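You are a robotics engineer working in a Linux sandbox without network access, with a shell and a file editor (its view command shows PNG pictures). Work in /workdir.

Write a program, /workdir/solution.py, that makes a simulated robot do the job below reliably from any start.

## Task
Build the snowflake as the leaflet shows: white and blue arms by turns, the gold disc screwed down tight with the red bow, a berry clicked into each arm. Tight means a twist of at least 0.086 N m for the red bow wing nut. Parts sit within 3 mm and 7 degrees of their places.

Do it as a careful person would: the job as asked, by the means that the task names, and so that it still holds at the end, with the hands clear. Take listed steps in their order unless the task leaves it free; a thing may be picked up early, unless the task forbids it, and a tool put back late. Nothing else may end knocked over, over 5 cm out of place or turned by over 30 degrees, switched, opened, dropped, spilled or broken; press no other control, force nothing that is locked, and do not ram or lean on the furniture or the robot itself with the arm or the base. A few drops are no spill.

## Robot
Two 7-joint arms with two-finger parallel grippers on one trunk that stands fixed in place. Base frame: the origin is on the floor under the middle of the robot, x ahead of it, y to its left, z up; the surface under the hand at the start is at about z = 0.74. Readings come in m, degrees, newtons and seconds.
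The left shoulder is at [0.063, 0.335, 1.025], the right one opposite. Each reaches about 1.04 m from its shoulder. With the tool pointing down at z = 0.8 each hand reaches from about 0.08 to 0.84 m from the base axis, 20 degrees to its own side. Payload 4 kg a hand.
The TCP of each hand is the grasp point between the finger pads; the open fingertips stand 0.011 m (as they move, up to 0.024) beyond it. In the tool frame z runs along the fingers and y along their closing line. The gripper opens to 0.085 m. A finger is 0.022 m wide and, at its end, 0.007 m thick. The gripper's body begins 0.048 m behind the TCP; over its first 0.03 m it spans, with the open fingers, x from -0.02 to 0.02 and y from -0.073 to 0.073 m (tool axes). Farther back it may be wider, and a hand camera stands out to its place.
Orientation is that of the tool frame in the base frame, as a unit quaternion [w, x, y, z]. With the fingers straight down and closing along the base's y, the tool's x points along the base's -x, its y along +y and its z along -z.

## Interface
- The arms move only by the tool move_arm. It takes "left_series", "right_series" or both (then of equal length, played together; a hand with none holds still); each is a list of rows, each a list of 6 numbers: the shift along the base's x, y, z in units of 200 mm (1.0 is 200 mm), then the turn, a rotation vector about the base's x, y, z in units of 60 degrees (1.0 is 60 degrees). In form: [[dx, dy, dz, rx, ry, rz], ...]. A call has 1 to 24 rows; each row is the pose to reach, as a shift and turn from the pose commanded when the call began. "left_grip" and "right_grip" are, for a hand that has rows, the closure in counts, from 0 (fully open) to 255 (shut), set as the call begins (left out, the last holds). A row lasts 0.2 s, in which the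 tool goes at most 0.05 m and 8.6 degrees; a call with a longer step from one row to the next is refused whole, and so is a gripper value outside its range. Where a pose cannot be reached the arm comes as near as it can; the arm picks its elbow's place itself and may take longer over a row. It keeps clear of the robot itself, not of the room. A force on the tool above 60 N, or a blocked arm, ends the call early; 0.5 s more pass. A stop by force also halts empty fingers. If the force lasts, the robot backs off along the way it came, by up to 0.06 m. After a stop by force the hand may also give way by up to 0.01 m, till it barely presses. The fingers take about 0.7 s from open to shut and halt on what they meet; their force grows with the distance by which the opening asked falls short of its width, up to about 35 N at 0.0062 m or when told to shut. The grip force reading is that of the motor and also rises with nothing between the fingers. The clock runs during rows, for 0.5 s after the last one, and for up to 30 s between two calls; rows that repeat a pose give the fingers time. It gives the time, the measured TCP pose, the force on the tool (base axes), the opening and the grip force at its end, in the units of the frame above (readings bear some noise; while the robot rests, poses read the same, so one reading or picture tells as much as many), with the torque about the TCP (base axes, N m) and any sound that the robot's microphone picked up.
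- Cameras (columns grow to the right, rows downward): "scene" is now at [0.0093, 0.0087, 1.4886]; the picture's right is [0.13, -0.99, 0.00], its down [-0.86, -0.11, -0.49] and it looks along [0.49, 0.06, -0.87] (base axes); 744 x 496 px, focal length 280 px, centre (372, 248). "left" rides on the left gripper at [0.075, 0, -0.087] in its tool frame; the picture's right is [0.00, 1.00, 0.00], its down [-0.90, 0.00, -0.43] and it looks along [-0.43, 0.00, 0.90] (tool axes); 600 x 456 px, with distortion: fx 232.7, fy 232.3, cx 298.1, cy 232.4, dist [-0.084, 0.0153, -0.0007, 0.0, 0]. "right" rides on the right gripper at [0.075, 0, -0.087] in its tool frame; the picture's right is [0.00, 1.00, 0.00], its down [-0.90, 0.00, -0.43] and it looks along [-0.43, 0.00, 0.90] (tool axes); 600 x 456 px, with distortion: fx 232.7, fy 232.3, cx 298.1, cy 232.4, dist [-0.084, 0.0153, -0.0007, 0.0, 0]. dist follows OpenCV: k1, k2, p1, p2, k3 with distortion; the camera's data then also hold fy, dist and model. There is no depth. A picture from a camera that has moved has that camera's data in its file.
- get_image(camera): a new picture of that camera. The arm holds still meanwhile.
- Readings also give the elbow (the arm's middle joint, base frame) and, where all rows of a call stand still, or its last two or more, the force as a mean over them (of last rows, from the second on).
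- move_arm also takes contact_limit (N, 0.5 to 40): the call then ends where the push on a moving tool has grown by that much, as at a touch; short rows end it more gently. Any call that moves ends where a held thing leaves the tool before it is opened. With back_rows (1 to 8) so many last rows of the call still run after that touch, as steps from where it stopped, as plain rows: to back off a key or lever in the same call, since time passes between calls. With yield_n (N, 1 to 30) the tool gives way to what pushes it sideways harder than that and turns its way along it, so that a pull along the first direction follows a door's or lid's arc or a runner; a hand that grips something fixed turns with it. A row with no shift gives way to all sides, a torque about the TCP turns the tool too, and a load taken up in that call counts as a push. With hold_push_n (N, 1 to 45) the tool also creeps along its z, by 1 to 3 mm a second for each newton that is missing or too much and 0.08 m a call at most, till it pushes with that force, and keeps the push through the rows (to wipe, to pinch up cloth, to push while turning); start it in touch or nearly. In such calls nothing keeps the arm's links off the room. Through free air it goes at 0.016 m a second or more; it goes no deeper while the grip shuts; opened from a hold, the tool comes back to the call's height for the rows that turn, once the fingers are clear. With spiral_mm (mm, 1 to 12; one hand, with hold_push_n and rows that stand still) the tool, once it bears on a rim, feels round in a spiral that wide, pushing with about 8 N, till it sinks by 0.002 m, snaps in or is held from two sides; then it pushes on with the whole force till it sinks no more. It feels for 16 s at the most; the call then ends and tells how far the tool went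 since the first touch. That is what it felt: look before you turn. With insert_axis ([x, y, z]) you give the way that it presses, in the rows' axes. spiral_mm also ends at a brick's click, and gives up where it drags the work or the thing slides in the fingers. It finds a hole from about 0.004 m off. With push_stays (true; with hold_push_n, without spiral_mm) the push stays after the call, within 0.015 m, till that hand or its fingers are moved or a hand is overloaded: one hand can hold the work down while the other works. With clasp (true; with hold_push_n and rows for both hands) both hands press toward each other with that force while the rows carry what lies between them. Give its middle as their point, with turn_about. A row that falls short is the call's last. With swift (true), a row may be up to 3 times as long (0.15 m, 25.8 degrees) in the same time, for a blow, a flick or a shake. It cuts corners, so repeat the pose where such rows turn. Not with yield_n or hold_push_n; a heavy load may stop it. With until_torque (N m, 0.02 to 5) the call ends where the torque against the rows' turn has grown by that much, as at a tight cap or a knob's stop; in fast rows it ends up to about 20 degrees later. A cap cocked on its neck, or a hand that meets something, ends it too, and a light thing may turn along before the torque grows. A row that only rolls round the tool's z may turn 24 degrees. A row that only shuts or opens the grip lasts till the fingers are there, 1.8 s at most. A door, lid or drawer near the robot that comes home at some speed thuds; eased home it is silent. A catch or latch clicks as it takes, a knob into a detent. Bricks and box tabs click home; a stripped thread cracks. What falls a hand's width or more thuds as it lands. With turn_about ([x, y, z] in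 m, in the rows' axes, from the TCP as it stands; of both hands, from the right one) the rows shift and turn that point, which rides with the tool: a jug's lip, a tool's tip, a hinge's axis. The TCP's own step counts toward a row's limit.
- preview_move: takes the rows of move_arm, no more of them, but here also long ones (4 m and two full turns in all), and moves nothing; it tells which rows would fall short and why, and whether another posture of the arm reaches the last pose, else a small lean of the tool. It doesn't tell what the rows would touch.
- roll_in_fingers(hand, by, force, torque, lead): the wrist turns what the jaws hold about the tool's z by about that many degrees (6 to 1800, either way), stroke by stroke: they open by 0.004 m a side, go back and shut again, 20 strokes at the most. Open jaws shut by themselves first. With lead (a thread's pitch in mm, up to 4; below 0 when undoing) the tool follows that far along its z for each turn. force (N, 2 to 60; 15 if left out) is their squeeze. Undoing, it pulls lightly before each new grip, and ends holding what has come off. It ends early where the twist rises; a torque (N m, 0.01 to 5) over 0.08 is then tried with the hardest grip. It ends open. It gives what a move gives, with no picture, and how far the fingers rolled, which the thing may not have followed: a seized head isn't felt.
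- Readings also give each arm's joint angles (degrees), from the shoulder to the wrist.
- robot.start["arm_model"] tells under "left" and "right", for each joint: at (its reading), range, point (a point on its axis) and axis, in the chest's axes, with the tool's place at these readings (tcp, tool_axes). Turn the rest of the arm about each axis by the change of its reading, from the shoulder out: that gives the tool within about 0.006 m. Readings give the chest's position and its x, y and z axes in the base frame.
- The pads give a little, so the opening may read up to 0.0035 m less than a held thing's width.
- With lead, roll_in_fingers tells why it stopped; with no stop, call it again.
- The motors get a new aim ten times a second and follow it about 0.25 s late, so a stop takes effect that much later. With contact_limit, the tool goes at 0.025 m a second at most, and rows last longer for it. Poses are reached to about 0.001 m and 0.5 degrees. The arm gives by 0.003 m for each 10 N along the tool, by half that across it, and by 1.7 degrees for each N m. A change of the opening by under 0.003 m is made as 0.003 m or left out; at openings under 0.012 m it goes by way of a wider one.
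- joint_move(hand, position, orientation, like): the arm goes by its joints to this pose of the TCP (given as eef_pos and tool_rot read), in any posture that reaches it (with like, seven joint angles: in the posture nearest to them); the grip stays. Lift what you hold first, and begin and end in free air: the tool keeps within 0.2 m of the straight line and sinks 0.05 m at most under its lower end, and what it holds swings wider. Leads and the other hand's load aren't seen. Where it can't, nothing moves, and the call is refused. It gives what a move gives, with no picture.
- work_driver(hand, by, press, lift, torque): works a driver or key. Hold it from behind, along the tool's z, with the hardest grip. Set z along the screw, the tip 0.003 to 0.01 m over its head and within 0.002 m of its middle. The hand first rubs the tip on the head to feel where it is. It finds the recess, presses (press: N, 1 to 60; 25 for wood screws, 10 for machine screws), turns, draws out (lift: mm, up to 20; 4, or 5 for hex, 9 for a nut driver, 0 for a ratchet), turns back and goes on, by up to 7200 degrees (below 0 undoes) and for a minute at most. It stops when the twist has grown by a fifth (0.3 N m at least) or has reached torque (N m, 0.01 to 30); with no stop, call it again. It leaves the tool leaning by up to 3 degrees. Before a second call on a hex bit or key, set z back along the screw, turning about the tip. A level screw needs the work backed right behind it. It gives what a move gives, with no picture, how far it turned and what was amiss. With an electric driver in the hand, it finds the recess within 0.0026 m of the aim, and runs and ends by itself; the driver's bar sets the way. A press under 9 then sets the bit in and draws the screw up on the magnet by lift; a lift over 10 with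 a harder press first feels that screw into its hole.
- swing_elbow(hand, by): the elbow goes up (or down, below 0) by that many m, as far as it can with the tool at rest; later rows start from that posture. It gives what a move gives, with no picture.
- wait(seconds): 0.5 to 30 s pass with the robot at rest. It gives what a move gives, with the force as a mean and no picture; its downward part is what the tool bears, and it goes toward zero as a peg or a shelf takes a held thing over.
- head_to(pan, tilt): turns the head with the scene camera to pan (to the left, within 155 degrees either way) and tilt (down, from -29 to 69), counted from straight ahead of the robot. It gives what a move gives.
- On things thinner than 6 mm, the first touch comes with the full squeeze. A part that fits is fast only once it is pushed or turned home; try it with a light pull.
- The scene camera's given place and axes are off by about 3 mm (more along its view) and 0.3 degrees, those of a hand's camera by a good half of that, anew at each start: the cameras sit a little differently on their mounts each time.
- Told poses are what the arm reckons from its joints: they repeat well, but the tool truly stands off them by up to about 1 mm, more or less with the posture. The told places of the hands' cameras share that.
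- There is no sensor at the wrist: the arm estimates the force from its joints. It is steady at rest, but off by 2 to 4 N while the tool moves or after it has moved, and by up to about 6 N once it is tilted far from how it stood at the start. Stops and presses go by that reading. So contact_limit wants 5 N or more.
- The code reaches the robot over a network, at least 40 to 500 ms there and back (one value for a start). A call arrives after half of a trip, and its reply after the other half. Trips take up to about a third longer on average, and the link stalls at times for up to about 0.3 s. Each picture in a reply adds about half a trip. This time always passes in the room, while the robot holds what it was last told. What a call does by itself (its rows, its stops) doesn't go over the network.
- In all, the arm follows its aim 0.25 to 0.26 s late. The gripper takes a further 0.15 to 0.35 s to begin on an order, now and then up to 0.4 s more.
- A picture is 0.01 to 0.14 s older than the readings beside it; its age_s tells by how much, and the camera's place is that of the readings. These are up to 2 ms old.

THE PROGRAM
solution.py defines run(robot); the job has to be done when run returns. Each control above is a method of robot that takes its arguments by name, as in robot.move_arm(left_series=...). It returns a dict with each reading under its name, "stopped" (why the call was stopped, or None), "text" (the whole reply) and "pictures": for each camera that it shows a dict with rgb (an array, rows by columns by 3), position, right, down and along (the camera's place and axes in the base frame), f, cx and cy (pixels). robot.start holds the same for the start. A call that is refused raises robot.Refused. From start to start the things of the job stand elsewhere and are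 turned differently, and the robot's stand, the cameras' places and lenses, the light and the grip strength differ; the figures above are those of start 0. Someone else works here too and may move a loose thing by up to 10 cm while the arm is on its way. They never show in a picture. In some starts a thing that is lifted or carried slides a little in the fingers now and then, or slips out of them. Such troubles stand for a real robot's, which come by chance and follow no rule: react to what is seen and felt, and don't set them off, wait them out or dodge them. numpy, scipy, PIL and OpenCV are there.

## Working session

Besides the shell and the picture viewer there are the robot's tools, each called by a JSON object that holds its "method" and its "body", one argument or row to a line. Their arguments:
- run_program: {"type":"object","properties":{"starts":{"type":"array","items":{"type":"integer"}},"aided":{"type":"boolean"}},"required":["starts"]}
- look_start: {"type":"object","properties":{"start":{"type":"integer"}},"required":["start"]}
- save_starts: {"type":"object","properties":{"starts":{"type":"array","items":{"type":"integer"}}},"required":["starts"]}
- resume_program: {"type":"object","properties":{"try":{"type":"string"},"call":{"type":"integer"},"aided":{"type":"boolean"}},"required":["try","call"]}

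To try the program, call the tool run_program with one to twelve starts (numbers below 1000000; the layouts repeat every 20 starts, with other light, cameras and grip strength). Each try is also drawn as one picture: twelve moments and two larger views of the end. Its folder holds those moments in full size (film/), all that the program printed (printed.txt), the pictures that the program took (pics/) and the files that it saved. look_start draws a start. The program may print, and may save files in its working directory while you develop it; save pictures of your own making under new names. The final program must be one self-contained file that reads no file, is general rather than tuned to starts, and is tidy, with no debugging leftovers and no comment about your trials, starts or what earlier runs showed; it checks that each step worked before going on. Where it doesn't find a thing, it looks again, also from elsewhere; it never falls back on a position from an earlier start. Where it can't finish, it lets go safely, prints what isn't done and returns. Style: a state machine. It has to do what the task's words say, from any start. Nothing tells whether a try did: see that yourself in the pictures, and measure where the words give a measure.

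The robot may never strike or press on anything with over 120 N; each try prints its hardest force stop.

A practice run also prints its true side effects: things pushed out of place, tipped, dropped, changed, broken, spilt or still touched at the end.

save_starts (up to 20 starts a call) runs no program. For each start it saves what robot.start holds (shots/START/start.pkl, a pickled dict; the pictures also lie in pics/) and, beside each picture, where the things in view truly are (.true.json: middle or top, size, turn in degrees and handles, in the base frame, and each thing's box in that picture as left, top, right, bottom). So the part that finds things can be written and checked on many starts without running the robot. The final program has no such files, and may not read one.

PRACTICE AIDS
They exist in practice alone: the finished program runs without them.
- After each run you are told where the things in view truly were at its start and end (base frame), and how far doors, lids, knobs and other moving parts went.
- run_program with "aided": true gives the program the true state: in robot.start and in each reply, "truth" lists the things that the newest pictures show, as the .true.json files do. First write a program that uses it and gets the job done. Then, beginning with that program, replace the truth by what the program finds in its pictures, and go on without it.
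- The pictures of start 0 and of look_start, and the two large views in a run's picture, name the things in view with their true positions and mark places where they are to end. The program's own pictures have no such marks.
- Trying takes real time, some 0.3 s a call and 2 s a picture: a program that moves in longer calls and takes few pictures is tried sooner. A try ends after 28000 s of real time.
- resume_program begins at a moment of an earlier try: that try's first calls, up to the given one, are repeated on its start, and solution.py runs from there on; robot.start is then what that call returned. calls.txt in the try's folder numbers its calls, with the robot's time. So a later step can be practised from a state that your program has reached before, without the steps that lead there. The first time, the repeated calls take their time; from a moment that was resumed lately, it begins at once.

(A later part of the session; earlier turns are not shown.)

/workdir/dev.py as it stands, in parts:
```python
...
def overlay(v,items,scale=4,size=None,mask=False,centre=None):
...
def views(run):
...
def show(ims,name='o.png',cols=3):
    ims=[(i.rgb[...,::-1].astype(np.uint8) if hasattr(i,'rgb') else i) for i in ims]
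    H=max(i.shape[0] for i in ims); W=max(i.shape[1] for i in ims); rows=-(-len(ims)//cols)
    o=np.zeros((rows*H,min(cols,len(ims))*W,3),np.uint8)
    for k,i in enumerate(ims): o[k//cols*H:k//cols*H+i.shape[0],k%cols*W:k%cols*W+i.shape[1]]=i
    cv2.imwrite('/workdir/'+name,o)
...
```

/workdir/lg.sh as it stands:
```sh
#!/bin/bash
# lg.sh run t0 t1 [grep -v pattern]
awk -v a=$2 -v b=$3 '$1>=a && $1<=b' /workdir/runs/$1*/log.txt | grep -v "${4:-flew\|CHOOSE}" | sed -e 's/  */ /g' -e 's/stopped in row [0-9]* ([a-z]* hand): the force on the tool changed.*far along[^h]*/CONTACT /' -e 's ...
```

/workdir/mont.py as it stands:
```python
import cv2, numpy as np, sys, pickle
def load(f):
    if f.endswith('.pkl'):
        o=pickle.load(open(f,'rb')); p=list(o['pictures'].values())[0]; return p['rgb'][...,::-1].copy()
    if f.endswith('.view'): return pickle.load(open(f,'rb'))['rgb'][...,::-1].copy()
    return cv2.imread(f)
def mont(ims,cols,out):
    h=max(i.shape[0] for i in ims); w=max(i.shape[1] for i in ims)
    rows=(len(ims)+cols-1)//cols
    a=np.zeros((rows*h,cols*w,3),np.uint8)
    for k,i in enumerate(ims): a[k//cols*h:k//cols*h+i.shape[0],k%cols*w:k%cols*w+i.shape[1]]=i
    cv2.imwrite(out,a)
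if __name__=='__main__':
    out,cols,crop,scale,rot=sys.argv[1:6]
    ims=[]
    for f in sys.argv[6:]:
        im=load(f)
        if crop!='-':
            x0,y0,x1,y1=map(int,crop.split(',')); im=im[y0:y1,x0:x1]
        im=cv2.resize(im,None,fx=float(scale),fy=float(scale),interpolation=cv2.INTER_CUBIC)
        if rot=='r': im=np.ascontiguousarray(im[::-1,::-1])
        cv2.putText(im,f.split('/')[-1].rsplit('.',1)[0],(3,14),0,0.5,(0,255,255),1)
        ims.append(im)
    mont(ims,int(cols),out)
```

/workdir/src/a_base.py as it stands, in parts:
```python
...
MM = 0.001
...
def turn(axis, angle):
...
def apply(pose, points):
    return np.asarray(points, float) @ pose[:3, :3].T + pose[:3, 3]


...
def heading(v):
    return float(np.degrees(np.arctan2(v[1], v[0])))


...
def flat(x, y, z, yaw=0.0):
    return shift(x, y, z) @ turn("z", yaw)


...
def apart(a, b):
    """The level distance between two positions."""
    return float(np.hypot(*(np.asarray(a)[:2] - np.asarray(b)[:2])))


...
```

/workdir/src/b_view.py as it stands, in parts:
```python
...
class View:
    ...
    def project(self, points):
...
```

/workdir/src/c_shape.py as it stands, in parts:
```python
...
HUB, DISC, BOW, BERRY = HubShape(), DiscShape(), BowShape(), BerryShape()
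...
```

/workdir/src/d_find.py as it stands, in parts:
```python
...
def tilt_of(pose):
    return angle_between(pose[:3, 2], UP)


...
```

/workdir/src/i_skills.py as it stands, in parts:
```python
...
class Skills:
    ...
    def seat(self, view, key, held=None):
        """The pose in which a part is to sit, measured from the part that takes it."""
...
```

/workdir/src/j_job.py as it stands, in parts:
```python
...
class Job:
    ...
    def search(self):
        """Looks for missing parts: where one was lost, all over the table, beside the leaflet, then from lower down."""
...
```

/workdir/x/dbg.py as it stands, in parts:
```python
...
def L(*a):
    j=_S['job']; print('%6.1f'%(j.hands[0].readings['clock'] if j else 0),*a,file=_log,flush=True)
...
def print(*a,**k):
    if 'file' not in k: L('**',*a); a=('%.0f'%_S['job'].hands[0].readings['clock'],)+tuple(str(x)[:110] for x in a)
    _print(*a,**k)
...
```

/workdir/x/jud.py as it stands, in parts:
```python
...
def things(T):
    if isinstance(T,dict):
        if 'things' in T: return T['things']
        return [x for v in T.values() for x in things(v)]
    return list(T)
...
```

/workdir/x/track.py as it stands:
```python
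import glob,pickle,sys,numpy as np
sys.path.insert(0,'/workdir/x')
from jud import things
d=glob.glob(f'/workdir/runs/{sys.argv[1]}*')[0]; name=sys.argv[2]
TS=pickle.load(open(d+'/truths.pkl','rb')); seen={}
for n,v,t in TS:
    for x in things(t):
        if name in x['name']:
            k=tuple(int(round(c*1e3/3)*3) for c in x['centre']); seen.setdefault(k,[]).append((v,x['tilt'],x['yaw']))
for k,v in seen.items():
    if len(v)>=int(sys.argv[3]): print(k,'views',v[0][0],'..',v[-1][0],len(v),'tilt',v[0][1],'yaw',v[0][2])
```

{"method": "resume_program", "body": {
  "try": "039_start150",
  "call": 909,
  "aided": true
}}

```text
start 150: the program ran to its end; ended at 1624 s after 128 calls; force stops 0; side effects: none; picture: runs/041_start150/film.png
truly, at the start (base frame, m): white snowflake arm middle [0.321, 0.278, 0.758], turned 4.0 degrees; blue snowflake arm middle [0.453, 0.184, 0.758], turned -81.0 degrees; white snowflake arm middle [0.409, 0.115, 0.758], turned -90.0 degrees; blue snowflake arm middle [0.372, -0.17, 0.758], turned 176.0 degrees; white snowflake arm middle [0.342, -0.288, 0.758], turned 83.0 degrees; blue snowflake arm middle [0.484, -0.33, 0.758], turned 98.0 degrees; gold cover disc middle [0.53, -0.24, 0.756], turned -90.0 degrees; red berry peg middle [0.562, 0.334, 0.746], turned -176.0 degrees; red berry peg middle [0.605, 0.248, 0.747], turned 69.0 degrees; red berry peg middle [0.565, 0.246, 0.757], turned -60.0 degrees; red berry peg middle [0.579, 0.184, 0.757], turned -93.0 degrees; red berry peg middle [0.513, -0.11, 0.757], turned 46.0 degrees; red berry peg middle [0.528, 0.125, 0.765], turned -90.0 degrees; red bow wing nut middle [0.54, -0.424, 0.752], turned -74.0 degrees; snowflake hub middle [0.428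, -0.05, 0.769], turned -90.0 degrees; snowflake work board middle [0.438, -0.05, 0.751], turned -90.0 degrees
truly, at the end (base frame, m): white snowflake arm middle [0.391, -0.112, 0.758], turned 148.0 degrees; blue snowflake arm middle [0.465, 0.011, 0.758], turned -31.0 degrees; white snowflake arm middle [0.395, 0.012, 0.758], turned 29.0 degrees; blue snowflake arm middle [0.464, -0.113, 0.758], turned -150.0 degrees; white snowflake arm middle [0.5, -0.051, 0.758], turned -91.0 degrees; blue snowflake arm middle [0.357, -0.049, 0.758], turned 89.0 degrees; gold cover disc middle [0.429, -0.051, 0.774], turned -91.0 degrees; red berry peg middle [0.349, -0.049, 0.769], turned -74.0 degrees; red berry peg middle [0.386, -0.12, 0.769], turned 46.0 degrees; red berry peg middle [0.391, 0.02, 0.769], turned 15.0 degrees; red berry peg middle [0.468, -0.121, 0.769], turned -164.0 degrees; red berry peg middle [0.47, 0.018, 0.769], turned -33.0 degrees; red berry peg middle [0.509, -0.051, 0.769], turned -89.0 degrees; red bow wing nut middle [0.429, -0.051, 0.788], turned 163.0 degrees
1624 The snowflake is built.
```

```bash
cd /workdir && W=180 ./lg.sh 041_start150 1471 1600 | grep -v "look\|saw" | head -50
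```

```text
1471.0 revised berry [720. 138.1 747.3] ypr[-98.4 89.4 -165.8] t91 m 1.00 [1. 0.99]
1471.0 plan berry [720. 138.1 747.3] ypr[-98.4 89.4 -165.8] d0.18 left cost 33.1 g9.0 key None tool [719. 151.3 766.2] ypr[-90. -55. -180.] place [478.9 -215. 757.1] ypr[-30. 89.4 
1471.0 PICK call 32 cpu 11
1478.6 sink 28.8 of 28.0 [-1.4 -0.5 -2.4] None 
1481.5 grip 12.0 -> 16.0 19.2
1481.5 held [-7.9 -0.2 22.5] ypr[-179.5 -35.4 -158.7] m 0.61 [0.82 0.45]
1483.8 held [-8.5 -0.3 22.3] ypr[-178.5 -35.3 -159.7] m 0.65 [1. 0.39]
1483.8 PLACE call 41 cpu 11
1495.0 held [-8.5 -0.3 22.3] ypr[-178.5 -35.3 -159.7] m 0.54 [0.94 0.23]
1498.2 sink 26.7 of 28.4 [-5.7 1.7 2.9] None 
1500.5 grip 25.0 -> 25.2 0.0
1502.1 plan berry [478.5 -215.6 756.6] ypr[136.1 89.7 -8. ] d0.18 right cost 1.7 g0.0 key None tool [476. -213.8 776.6] ypr[-35.9 0. 180. ] place [479.4 -250. 757.1] ypr[180. 71. 0
1502.1 APPROACH call 50 cpu 14
1519.9 revised berry [478.2 -215.6 756.2] ypr[142.5 89.5 -1.4] t89 m 1.00 [1. 0.93]
1519.9 plan berry [478.2 -215.6 756.2] ypr[142.5 89.5 -1.4] d0.17 right cost 0.9 g0.0 key None tool [475.8 -213.9 776.2] ypr[-36.2 0. 180. ] place [479.4 -250. 757.1] ypr[180. 71. 
1519.9 PICK call 58 cpu 16
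1527.7 sink 28.2 of 28.0 [-1. 1. 1.8] None 
1529.8 grip 12.0 -> 15.3 18.4
1529.8 held [3.3 -0. 20.1] ypr[-130.6 -89.3 130.2] m 0.76 [0.8 0.73]
1531.9 held [3.3 -0. 20.1] ypr[-125. -89.1 124.9] m 0.96 [0.91 1. ]
1531.9 PLACE call 66 cpu 16
1535.5 held [3.3 -0. 20.1] ypr[-125. -89.1 124.9] m 0.90 [0.8 0.98]
1539.4 sink 25.5 of 27.4 [-1.5 3.3 6.3] None 
1542.0 grip 24.0 -> 23.2 0.0
1543.6 plan berry [479.3 -249.9 756.5] ypr[179.6 73.6 0.1] d0.16 left cost 4.4 g0.0 key ('berry', 5) tool [466. -249.7 772.9] ypr[-0.5 -55. 180. ] place [468.1 -120.1 774.5] ypr[0.
1543.6 APPROACH call 75 cpu 17
1560.5 revised berry [480.1 -249.7 756.5] ypr[-179.4 72.8 0.1] t73 m 1.00 [1. 0.96]
1560.5 plan berry [480.1 -249.7 756.5] ypr[-179.4 72.8 0.1] d0.18 left cost 2.2 g0.0 key ('berry', 5) tool [466.9 -249.8 772.8] ypr[0.5 -55. 180. ] place [468.1 -120.1 774.5] ypr[0
1560.5 PICK call 83 cpu 18
1568.2 sink 28.3 of 28.0 [-5. 0. 0.9] None 
1570.0 grip 12.0 -> 15.3 19.7
1570.0 held [-5.5 -0.1 19.7] ypr[-179.8 -18.8 -180. ] m 0.90 [0.86 0.93]
1572.1 held [-5.2 -0. 19.9] ypr[-179.4 -18.6 179.6] m 1.00 [1. 1.]
1572.1 PLACE call 92 cpu 18
1581.8 held [-5.2 -0. 19.9] ypr[-179.4 -18.6 179.6] m 0.81 [0.81 0.81]
1581.8 seat ('berry', 5) [466.9 -120.1 774.4] ypr[0. 0. 0.] m 0.97 seen 0.72
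1583.3 held [-5.2 -0. 19.9] ypr[-179.4 -18.6 179.6] m 0.84 [0.86 0.81]
1583.3 seat ('berry', 5) [467. -120.4 774.5] ypr[0. 0. 0.] m 0.97 seen 0.43
1585.8 sink 8.0 of 10.0 [-2.4 -0.9 3.1] None 
1589.7 push 4.0 22 N False [457. -120.5 793.5] ypr[-178.8 18.1 179.7] peak [5, 8, 8, 0]
1591.1 grip 24.0 -> 23.7 0.1
1592.7 ADOPT berry [467. -120.9 774.9] ypr[-0. -0. -0.]
1592.7 FASTEN call 106 cpu 20
```

```bash
cd /workdir && W=170 ./lg.sh 039_start140 900 995 | head -80; python3 x/track.py 039_start140 berry 1 | sed -n 14,40p
```

```text
 905.7 look 122 call 537 right [434.7 156.2 822.6] ypr[52.7 -27.8 -130.5] gap 0.0237
 905.7 revised berry [430.3 166.7 756.6] ypr[-59.1 73.1 -0.1] t73 m 0.79 [0.79 0.96]
 905.7 plan berry [430.3 166.7 756.6] ypr[-59.1 73.1 -0.1] d0.18 right cost 1.3 g0.0 key ('berry', 1) tool [437.1 155.4 772.9] ypr[121. -55. 180.] place [418.4 71.5 774.5
 905.7 PICK call 537 cpu 91
 913.0 sink 28.3 of 28.0 [2.1 -1.9 2.2] None heard: snap
 913.0 look 123 call 541 right [436.7 155.2 772.8] ypr[120.8 -55. -179.8] gap 0.0237
 916.2 grip 12.0 -> 15.9 19.1
 916.2 look 124 call 544 right [437.4 157.6 772.9] ypr[121.3 -54.8 179.6] gap 0.0159
 916.2 held [-5.3 0.8 20.9] ypr[177.5 -18.3 -177.7] m 0.87 [0.72 1. ]
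 918.7 look 125 call 546 right [437.2 158.1 822.5] ypr[121.4 -54.8 179.6] gap 0.0159
 918.7 held [-5.6 0.7 20.7] ypr[176.3 -18.8 -176.4] m 0.85 [0.83 0.86]
 918.7 PLACE call 546 cpu 91
 924.0 look 126 call 549 right [406.4 72.4 816.4] ypr[177.3 18.8 -177.5] gap 0.0159
 924.0 held [-5.6 0.7 20.7] ypr[176.3 -18.8 -176.4] m 0.70 [0.89 0.53]
 924.0 seat ('berry', 1) [417. 70.2 773.9] ypr[0. 0. 0.] m 0.90 seen 0.73
 926.1 look 127 call 551 right [404.9 70.6 805.4] ypr[177.3 19.2 -177.4] gap 0.0159
 926.1 held [-5.6 0.7 20.7] ypr[176.3 -18.8 -176.4] m 0.84 [0.75 0.91]
 926.1 seat ('berry', 1) [417. 70.2 774.1] ypr[0. 0. 0.] m 0.93 seen 0.52
 930.8 sink 5.0 of 10.0 [0.1 0.5 0.8] CONTACT he tool got heard: snap
 930.8 ** place: the berry's stem does not find the hole
 930.8 RECOVER call 553 cpu 92
 932.3 look 128 call 555 right [404.7 70.7 834.7] ypr[177.2 19.1 -177.5] gap 0.0159
 932.3 held [-5.6 0.7 20.7] ypr[176.3 -18.8 -176.4] m 0.90 [1. 0.81]
 932.3 saw ber[488, -46, 757]t88 missing []
 932.3 PLACE call 555 cpu 93
 942.0 look 129 call 559 right [349.2 -66.2 816.1] ypr[17.4 19.1 -177.5] gap 0.0159
 942.0 held [-5.6 0.7 20.7] ypr[176.3 -18.8 -176.4] m 0.76 [0.89 0.65]
 942.0 seat ('berry', 4) [337.2 -66.4 774.7] ypr[0. 0. 0.] m 0.95 seen 0.66
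 943.7 look 130 call 561 right [349.7 -62. 806.5] ypr[17.4 19.1 -177.5] gap 0.0159
 943.7 held [-5.6 0.7 20.7] ypr[176.3 -18.8 -176.4] m 0.89 [0.92 0.86]
 943.7 seat ('berry', 4) [337.3 -66.5 774.9] ypr[0. 0. 0.] m 0.91 seen 0.40
 945.5 look 131 call 563 right [350.2 -62.9 806.6] ypr[17.4 19.1 -177.5] gap 0.0159
 945.5 held [-5.6 0.7 20.7] ypr[176.3 -18.8 -176.4] m 0.81 [0.92 0.72]
 945.5 seat ('berry', 4) [337.6 -66.4 774.7] ypr[0. 0. 0.] m 0.93 seen 0.42
 949.7 sink 8.3 of 10.0 [0.9 -2.2 4.4] None heard: snap
 956.9 push 4.2 22 N False [351. -63.2 794.7] ypr[17.5 19.1 -177.1] peak [6, 10, 13, 18, 18, 6]
 959.6 grip 24.0 -> 24.3 0.0
 961.3 look 132 call 575 right [351.1 -62.7 845. ] ypr[17.5 19.1 -177.2] gap 0.0243
 961.3 ADOPT berry [337.3 -65.4 781.3] ypr[-0. -0. 0.]
 961.3 saw missing []
 961.3 FASTEN call 575 cpu 95
 966.9 look 133 call 578 right [337.6 -65. 851.2] ypr[44.5 -0. 180. ] gap 0.0504
 966.9 seat ('berry', 4) [337.1 -65.7 774.8] ypr[0. 0. 0.] m 0.93 seen 0.75
 966.9 sight ('berry', 4) None m 0.12 seen 1.00
 966.9 ** fasten: the berry is not to be seen in its place
 966.9 RECOVER call 578 cpu 95
 968.7 look 134 call 580 right [337.6 -65. 851.2] ypr[44.5 -0. 180. ] gap 0.0504
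 968.7 saw ber[489, -43, 757]t90 ber[342, -65, 786]t0 missing []
 968.7 plan berry [342.2 -64.7 785.9] ypr[-0. -0. 0.] d0.17 right cost 0.2 g0.0 key ('berry', 1) tool [342.2 -64.7 805.4] ypr[40. 0. 180.] place [417. 70.2 774.5] ypr[0. 
 968.7 APPROACH call 580 cpu 97
 974.2 look 135 call 583 right [341.9 -64.2 855.6] ypr[40. -0.1 180. ] gap 0.0231
 974.2 ADOPT berry [338.3 -67.3 777.4] ypr[-0. -0. 0.]
 974.2 saw ber[489, -44, 757]t90 missing []
 974.2 FASTEN call 583 cpu 99
 979.5 look 136 call 586 right [338.3 -66.6 847.5] ypr[44.1 -0.1 -180. ] gap 0.0504
 979.5 seat ('berry', 4) [337. -65.9 774.9] ypr[0. 0. 0.] m 0.96 seen 0.72
 979.5 sight ('berry', 4) None m 0.12 seen 1.00
 979.5 ** fasten: the berry is not to be seen in its place
 979.5 RECOVER call 586 cpu 99
 981.4 look 137 call 588 right [338.3 -66.6 847.5] ypr[44.1 -0.1 -180. ] gap 0.0504
 981.4 saw ber[489, -44, 757]t90 ber[342, -65, 786]t0 missing []
 981.4 plan berry [342. -65.1 785.9] ypr[-0. -0. 0.] d0.17 right cost 0.2 g0.0 key ('berry', 1) tool [342. -65.1 805.4] ypr[60. 0. 180.] place [417. 70.2 774.5] ypr[0. 0.
 981.4 APPROACH call 588 cpu 101
 987.1 look 138 call 591 right [341.7 -64.2 855.4] ypr[59.9 0.4 -179.8] gap 0.0231
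 987.1 saw ber[489, -43, 757]t90 ber[342, -65, 786]t0 missing []
 993.1 look 139 call 594 right [342.2 -64.6 855.2] ypr[5.1 0.4 179.8] gap 0.0231
 993.1 revised berry [341.5 -64.7 785.8] ypr[-0. -0. 0.] t0 m 1.00 [1. 0.]
 993.1 plan berry [341.5 -64.7 785.8] ypr[-0. -0. 0.] d0.17 right cost 0.2 g0.0 key ('berry', 1) tool [341.5 -64.7 805.3] ypr[-0. 0. 180.] place [417. 70.2 774.5] ypr[0. 
 993.1 PICK call 594 cpu 103
(459, 0, 792) views 118 .. 118 1 tilt 0 yaw -90.0
(456, 0, 783) views 119 .. 119 1 tilt 0 yaw -90.0
(456, 0, 768) views 120 .. 233 93 tilt 0 yaw -91.0
(426, 171, 807) views 125 .. 125 1 tilt 73 yaw 105.0
(417, 72, 798) views 126 .. 126 1 tilt 2 yaw 172.0
(414, 69, 786) views 127 .. 127 1 tilt 2 yaw 171.0
(414, 69, 816) views 128 .. 128 1 tilt 2 yaw 171.0
(339, -72, 795) views 129 .. 129 1 tilt 2 yaw 11.0
(339, -66, 786) views 130 .. 131 2 tilt 2 yaw 11.0
(342, -66, 780) views 132 .. 141 10 tilt 0 yaw 10.0
(342, -66, 831) views 142 .. 142 1 tilt 0 yaw 10.0
(417, 69, 795) views 143 .. 143 1 tilt 1 yaw 11.0
(417, 69, 783) views 144 .. 144 1 tilt 1 yaw 11.0
(417, 69, 768) views 145 .. 230 86 tilt 1 yaw 11.0
(489, -51, 807) views 150 .. 150 1 tilt 90 yaw 12.0
(426, 171, 780) views 151 .. 151 1 tilt 70 yaw -145.0
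(426, 171, 804) views 157 .. 157 1 tilt 72 yaw -145.0
(336, 69, 795) views 158 .. 158 1 tilt 1 yaw -74.0
(336, 72, 786) views 159 .. 159 1 tilt 1 yaw -74.0
(333, 72, 813) views 160 .. 160 1 tilt 1 yaw -74.0
(339, 69, 795) views 161 .. 161 1 tilt 1 yaw 105.0
(339, 72, 786) views 162 .. 165 2 tilt 1 yaw 105.0
(339, 72, 813) views 163 .. 163 1 tilt 1 yaw 105.0
(339, 72, 795) views 164 .. 164 1 tilt 0 yaw 105.0
(339, 69, 786) views 166 .. 166 1 tilt 0 yaw 105.0
(339, 72, 774) views 167 .. 168 2 tilt 0 yaw 105.0
(339, 69, 768) views 169 .. 233 31 tilt 0 yaw 106.0
```

```bash
cd /workdir && cat > x/berr.py <<'EOF'
# error of held berry and of seat in the last picture before each insertion, along the camera's level direction
import sys,re; sys.path.insert(0,'/workdir'); sys.path.insert(0,'/workdir/x')
from dev import *
from jud import things
np.set_printoptions(precision=1)
def parse(l):
    m=re.search(r'\[([^\]]*)\] ypr\[([^\]]*)\]',l); P=np.eye(4); P[:3,3]=np.array(m[1].split(),float)*MM
    P[:3,:3]=Rotation.from_euler('ZYX',np.array(m[2].split(),float),degrees=True).as_matrix(); return P
def cases(pat):
  for d in sorted(glob.glob(f'/workdir/runs/{pat}*')):
    TS={v:t for n,v,t in pickle.load(open(d+'/truths.pkl','rb'))}; VS=pickle.load(open(d+'/views.pkl','rb'))
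    i=held=seat=None
    for l in open(d+'/log.txt'):
        if ' look ' in l: i=int(l.split()[2])
        if ' held ' in l: held=parse(l)
        if " seat ('berry'" in l: seat=parse(l)
        if ' sink ' in l and ' of 10.0' in l and seat is not None:
            v=VS[i]; T=things(TS[i]); B=v['tool']@held; mid=apply(B,[0,0,-.0057])
            b=min((x for x in T if 'berry' in x['name']),key=lambda x:np.linalg.norm(mid-x['centre']))
            a=min((x for x in T if 'arm' in x['name']),key=lambda x:apart(seat[:3,3],x['centre']))
            hole=apply(flat(*a['centre'],a['yaw']+90),[.0087,0,.009+.0075])
            F=turn('z',heading(v['tool'][:3,0]))[:3,:3]
            yield d[-12:],i,v['name'],round(tilt_of(v['tool']@turn('x',180))),(b['centre']-mid)@F*1e3,(hole-seat[:3,3])@F*1e3,float(l.split()[2]),held[:3,3]*1e3
if __name__=='__main__':
    for pat in sys.argv[1:]:
        for c in cases(pat): print(*c[:4],'berry err',c[4],'seat err',c[5],'diff',(c[4]-c[5])[:2],'sink',c[6],c[7])
EOF
./py x/berr.py 039_start140 039_start151; ./py - <<'EOF'
import sys; sys.path.insert(0,'/workdir'); sys.path.insert(0,'/workdir/x')
from berr import *
C=[c for p in ('036','039') for c in cases(p)]
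for lean in (0,1):
    S=[c for c in C if (c[3]>8)==lean]; A=np.array([[*c[4],*c[5],*(c[4]-c[5])[:2]] for c in S]); print(lean,len(S),A.mean(0),A.std(0))
print([(c[0][-3:],c[1],c[3],round((c[4]-c[5])[0],1),c[6]) for c in C if abs(c[4]-c[5])[0]>1.7 or c[6]<6.3])
EOF
```

```text
039_start140 119 right 0 berry err [-0.5 -0.4 -0.6] seat err [-1.3 -0.7 -0.3] diff [0.7 0.3] sink 8.3 [ 0.6  0.6 19.6]
039_start140 127 right 19 berry err [ 3. -0.  3.] seat err [-0.5  0.7  0.4] diff [ 3.5 -0.8] sink 5.0 [-5.6  0.7 20.7]
039_start140 131 right 19 berry err [ 1.1 -1.   2.8] seat err [-2.5 -1.5 -0.2] diff [3.6 0.4] sink 8.3 [-5.6  0.7 20.7]
039_start140 144 right 1 berry err [-0.5 -1.1  0.9] seat err [-0.8 -1.8  0.1] diff [0.3 0.8] sink 8.6 [ 1.1  0.6 19.3]
039_start140 159 right 18 berry err [1.1 0.5 3.2] seat err [-1.5  0.9  0.4] diff [ 2.7 -0.4] sink 4.2 [-6.1  0.6 20.2]
039_start140 162 right 19 berry err [ 1.2 -1.5  2.2] seat err [-0.6 -1.8 -0.3] diff [1.7 0.2] sink 4.6 [-6.1  0.6 20.2]
039_start140 166 right 19 berry err [ 1.6 -1.9  2.7] seat err [-0.8 -1.8 -0.1] diff [ 2.4 -0.1] sink 8.4 [-6.1  0.6 20.2]
039_start140 190 right 19 berry err [ 1.1 -1.9  1.6] seat err [-0.2 -2.4 -0.2] diff [1.4 0.5] sink 8.0 [-6.1  0.6 20.2]
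039_start140 200 right 20 berry err [ 2.6 -2.2  1.9] seat err [-0.6 -2.2 -0.5] diff [3.3 0.1] sink 7.8 [-5.4  0.7 20.8]
039_start140 224 left 18 berry err [0.5 1.4 1.1] seat err [0.3 1.1 0.3] diff [0.2 0.3] sink 7.4 [-5.3  1.  20.5]
039_start151 117 left 16 berry err [ 1.7 -0.1  2.9] seat err [-1.6 -0.2  0.2] diff [3.3 0. ] sink 5.3 [-5.8  0.4 21.5]
039_start151 120 left 16 berry err [ 3.1 -0.7  3.3] seat err [-0.3 -0.8  0.1] diff [3.4 0.1] sink 7.8 [-5.8  0.4 21.5]
039_start151 128 right 14 berry err [-0.4  0.3  0.8] seat err [-1.   0.6  0. ] diff [ 0.6 -0.3] sink 8.0 [-4.7  0.4 19.7]
039_start151 137 right 17 berry err [0.7 0.4 1.3] seat err [-0.5  0.2  0. ] diff [1.2 0.2] sink 7.1 [-6.   0.2 20.6]
039_start151 155 right 19 berry err [0.4 0.4 1.9] seat err [-0.8  0.2  0.2] diff [1.2 0.1] sink 7.1 [-4.9  0.2 20.8]
039_start151 172 left 18 berry err [-1.4 -0.2  1.6] seat err [-2.  -0.4  0.3] diff [0.6 0.1] sink 8.3 [-5.5  0.2 21. ]
039_start151 197 left 18 berry err [-0.8 -0.5  2.1] seat err [-2.7 -0.9  0.4] diff [1.9 0.5] sink 8.0 [-6.1  0.3 20.3]
039_start151 216 left 19 berry err [ 0.8 -1.1  0.8] seat err [ 0.1 -1.6  0.1] diff [0.7 0.5] sink 7.0 [-4.6  0.2 21.1]Traceback (most recent call last):
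  File "<stdin>", line 3, in <module>
  File "/workdir/x/berr.py", line 15, in cases
    if ' held ' in l: held=parse(l)
                           ~~~~~^^^
  File "/workdir/x/berr.py", line 7, in parse
    m=re.search(r'\[([^\]]*)\] ypr\[([^\]]*)\]',l); P=np.eye(4); P[:3,3]=np.array(m[1].split(),float)*MM
                                                                                  ~^^^
TypeError: 'NoneType' object is not subscriptable
```

```bash
cd /workdir && sed -i "s/if ' held ' in l:/if '    held [' in l:/" x/berr.py && cat > x/q6.py <<'EOF'
import sys; sys.path.insert(0,'/workdir'); sys.path.insert(0,'/workdir/x')
from berr import *
C=[c for p in sys.argv[1:] for c in cases(p)]
for lean in (0,1):
    S=[c for c in C if (c[3]>8)==lean]; A=np.array([[*c[4],*c[5],*(c[4]-c[5])[:2]] for c in S]); print(lean,len(S),A.mean(0),A.std(0))
S=[c for c in C if c[3]>8]; A=np.array([[c[7][0],c[7][2],c[4][2],(c[4]-c[5])[0],c[3]] for c in S]); print(np.corrcoef(A.T).round(2).tolist())
print([(c[0][-3:],c[1],c[3],float(round((c[4]-c[5])[0],1)),c[6]) for c in C if abs(c[4]-c[5])[0]>1.9 or c[6]<6.3])
EOF
./py x/q6.py 036 039; cat > x/q7.py <<'EOF'
import sys; sys.path.insert(0,'/workdir'); sys.path.insert(0,'/workdir/x')
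from berr import *
ims=[]
for run,idx in (('039_start140',(123,124,125,127)),('039_start151',(113,114,115,117))):
    V=views(run); L=open(glob.glob(f'/workdir/runs/{run}*')[0]+'/log.txt').read().split('\n')
    for i in idx:
        k=[n for n,l in enumerate(L) if f' look {i} ' in l][0]; v=V[i]
        h=[l for l in L[k+1:k+6] if '    held [' in l][0]; print(L[k][:90],h[:90])
        ims.append(overlay(v,[(BERRY,v.tool@parse(h))],5,84,centre=v.project(apply(v.tool,[0,0,.022]))))
show(ims,cols=4)
EOF
./py x/q7.py
```

```text
0 42 [-0.6  0.1  0.2 -0.3 -0.1 -0.1 -0.3  0.1] [0.9 0.6 0.5 1.  0.7 0.1 1.2 0.4]
1 109 [ 0.4 -0.   1.3 -0.7 -0.   0.   1.   0. ] [1.  0.7 0.6 0.7 0.8 0.2 0.9 0.5]
[[1.0, 0.46, -0.12, -0.15, 0.14], [0.46, 1.0, 0.08, 0.01, 0.02], [-0.12, 0.08, 1.0, 0.76, -0.07], [-0.15, 0.01, 0.76, 1.0, 0.02], [0.14, 0.02, -0.07, 0.02, 1.0]]
[('121', 99, 1, -7.2, 5.6), ('124', 131, 18, 2.2, 9.0), ('125', 130, 18, 1.4, 4.6), ('125', 133, 17, 2.0, 4.6), ('125', 137, 18, 2.2, 8.3), ('126', 189, 19, 2.5, 8.0), ('140', 127, 19, 3.5, 5.0), ('140', 131, 19, 3.6, 8.3), ('140', 159, 18, 2.7, 4.2), ('140', 162, 19, 1.7, 4.6), ('140', 166, 19, 2.4, 8.4), ('140', 200, 20, 3.3, 7.8), ('142', 95, 18, 2.3, 8.6), ('144', 154, 18, 2.4, 8.1), ('146', 164, 17, 2.2, 8.0), ('149', 178, 18, 2.2, 8.7), ('151', 117, 16, 3.3, 5.3), ('151', 120, 16, 3.4, 7.8), ('151', 197, 18, 1.9, 8.0)]
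 913.0   look 123 call 541 right [436.7 155.2 772.8] ypr[ 120.8  -55.  -179.8] gap 0.0237  916.2    held [-5.3  0.8 20.9] ypr[ 177.5  -18.3 -177.7] m 0.87 [0.72 1.  ]
 916.2   look 124 call 544 right [437.4 157.6 772.9] ypr[121.3 -54.8 179.6] gap 0.0159  916.2    held [-5.3  0.8 20.9] ypr[ 177.5  -18.3 -177.7] m 0.87 [0.72 1.  ]
 918.7   look 125 call 546 right [437.2 158.1 822.5] ypr[121.4 -54.8 179.6] gap 0.0159  918.7    held [-5.6  0.7 20.7] ypr[ 176.3  -18.8 -176.4] m 0.85 [0.83 0.86]
 926.1   look 127 call 551 right [404.9  70.6 805.4] ypr[ 177.3   19.2 -177.4] gap 0.0159  926.1    held [-5.6  0.7 20.7] ypr[ 176.3  -18.8 -176.4] m 0.84 [0.75 0.91]
 723.2   look 113 call 506 left [723.9 136.  763. ] ypr[-81.3 -55.  179.9] gap 0.0239  724.7    held [-4.7  0.3 21.3] ypr[-179.7  -16.   179. ] m 0.85 [0.89 0.81]
 724.7   look 114 call 508 left [723.9 136.  763.2] ypr[-81.3 -55.  179.9] gap 0.0152  724.7    held [-4.7  0.3 21.3] ypr[-179.7  -16.   179. ] m 0.85 [0.89 0.81]
 726.7   look 115 call 510 left [724.  136.7 813.3] ypr[-81.3 -55.  179.9] gap 0.0152  726.7    held [-5.8  0.4 21.5] ypr[-179.6  -16.3  178.9] m 0.77 [0.95 0.62]
 735.1   look 117 call 516 left [ 595.1 -151.9  806.8] ypr[179.9  16.2 179. ] gap 0.0152  735.1    held [-5.8  0.4 21.5] ypr[-179.6  -16.3  178.9] m 0.84 [0.84 0.83]
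```

View /workdir/o.png

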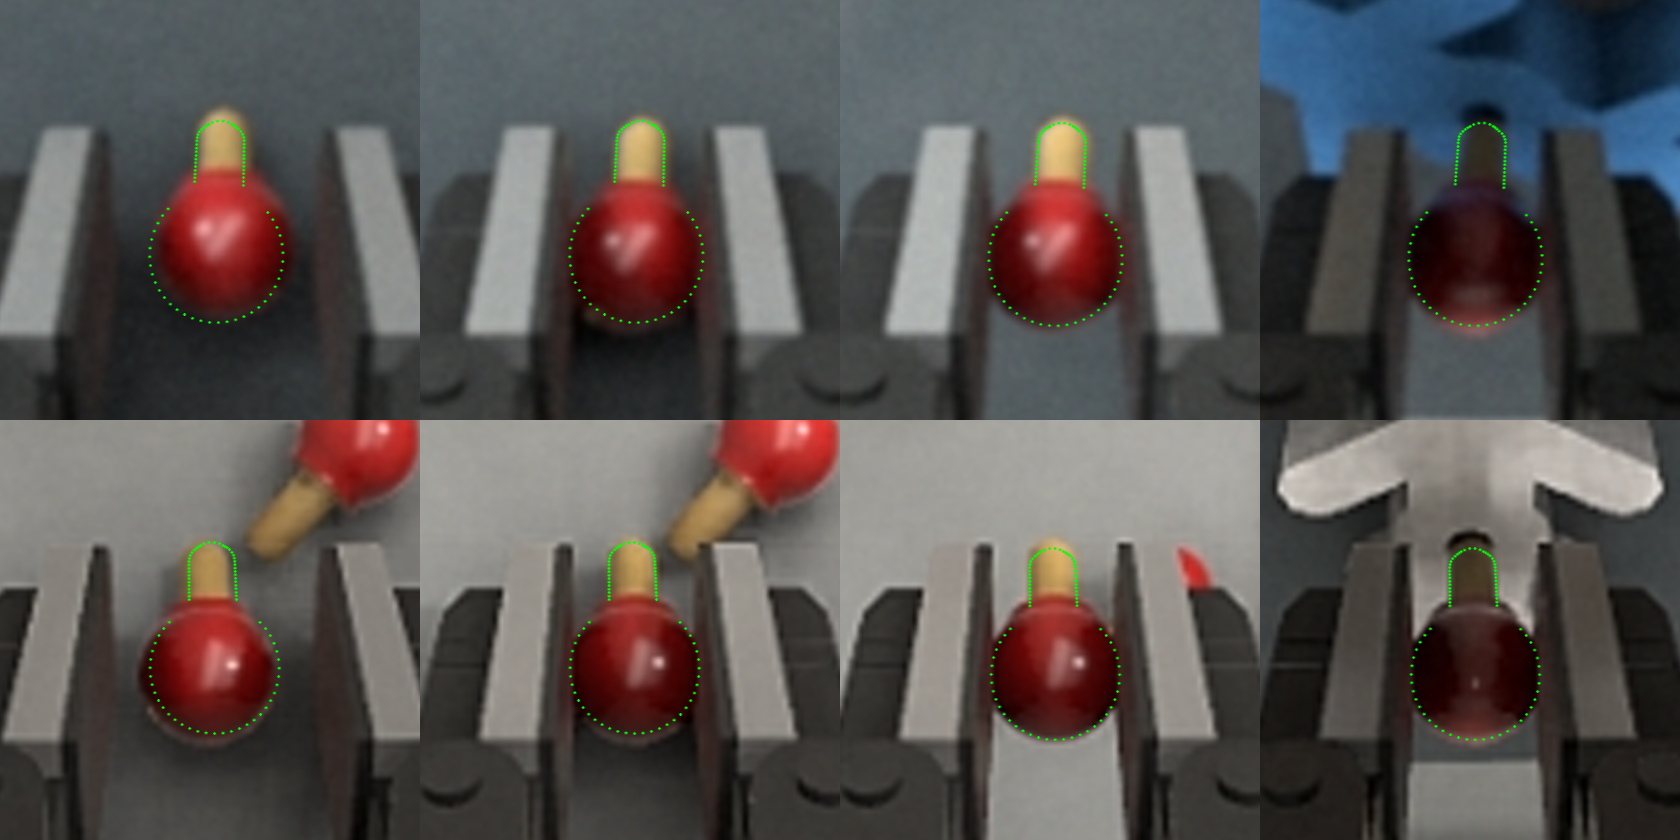

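```bash
cd /workdir && ls && wc -l src/* && cat build.sh && awk 'length>120{print FILENAME": "FNR": "length}' src/*.py
```

```text
__pycache__
build.sh
dev.py
lg.sh
meas.py
mont.py
o.png
old
pics
py
runs
shots
sm.sh
solution.py
src
start0
sub.py
v
vis.py
x
   170 src/a_base.py
   121 src/b_view.py
   307 src/c_shape.py
   253 src/d_find.py
   255 src/e_hand.py
   204 src/f_bench.py
   298 src/g_plan.py
    64 src/h_pilot.py
   293 src/i_skills.py
   300 src/j_job.py
  2265 total
#!/bin/bash
# ./build.sh            -> the real program
# ./build.sh x/dbg.py   -> the program with a development wrapper appended (its run() wins)
cd /workdir
cat src/[a-z]_*.py "$@" > solution.py
python3 -m py_compile solution.py && wc -l solution.py
src/j_job.py: 128: 123
```

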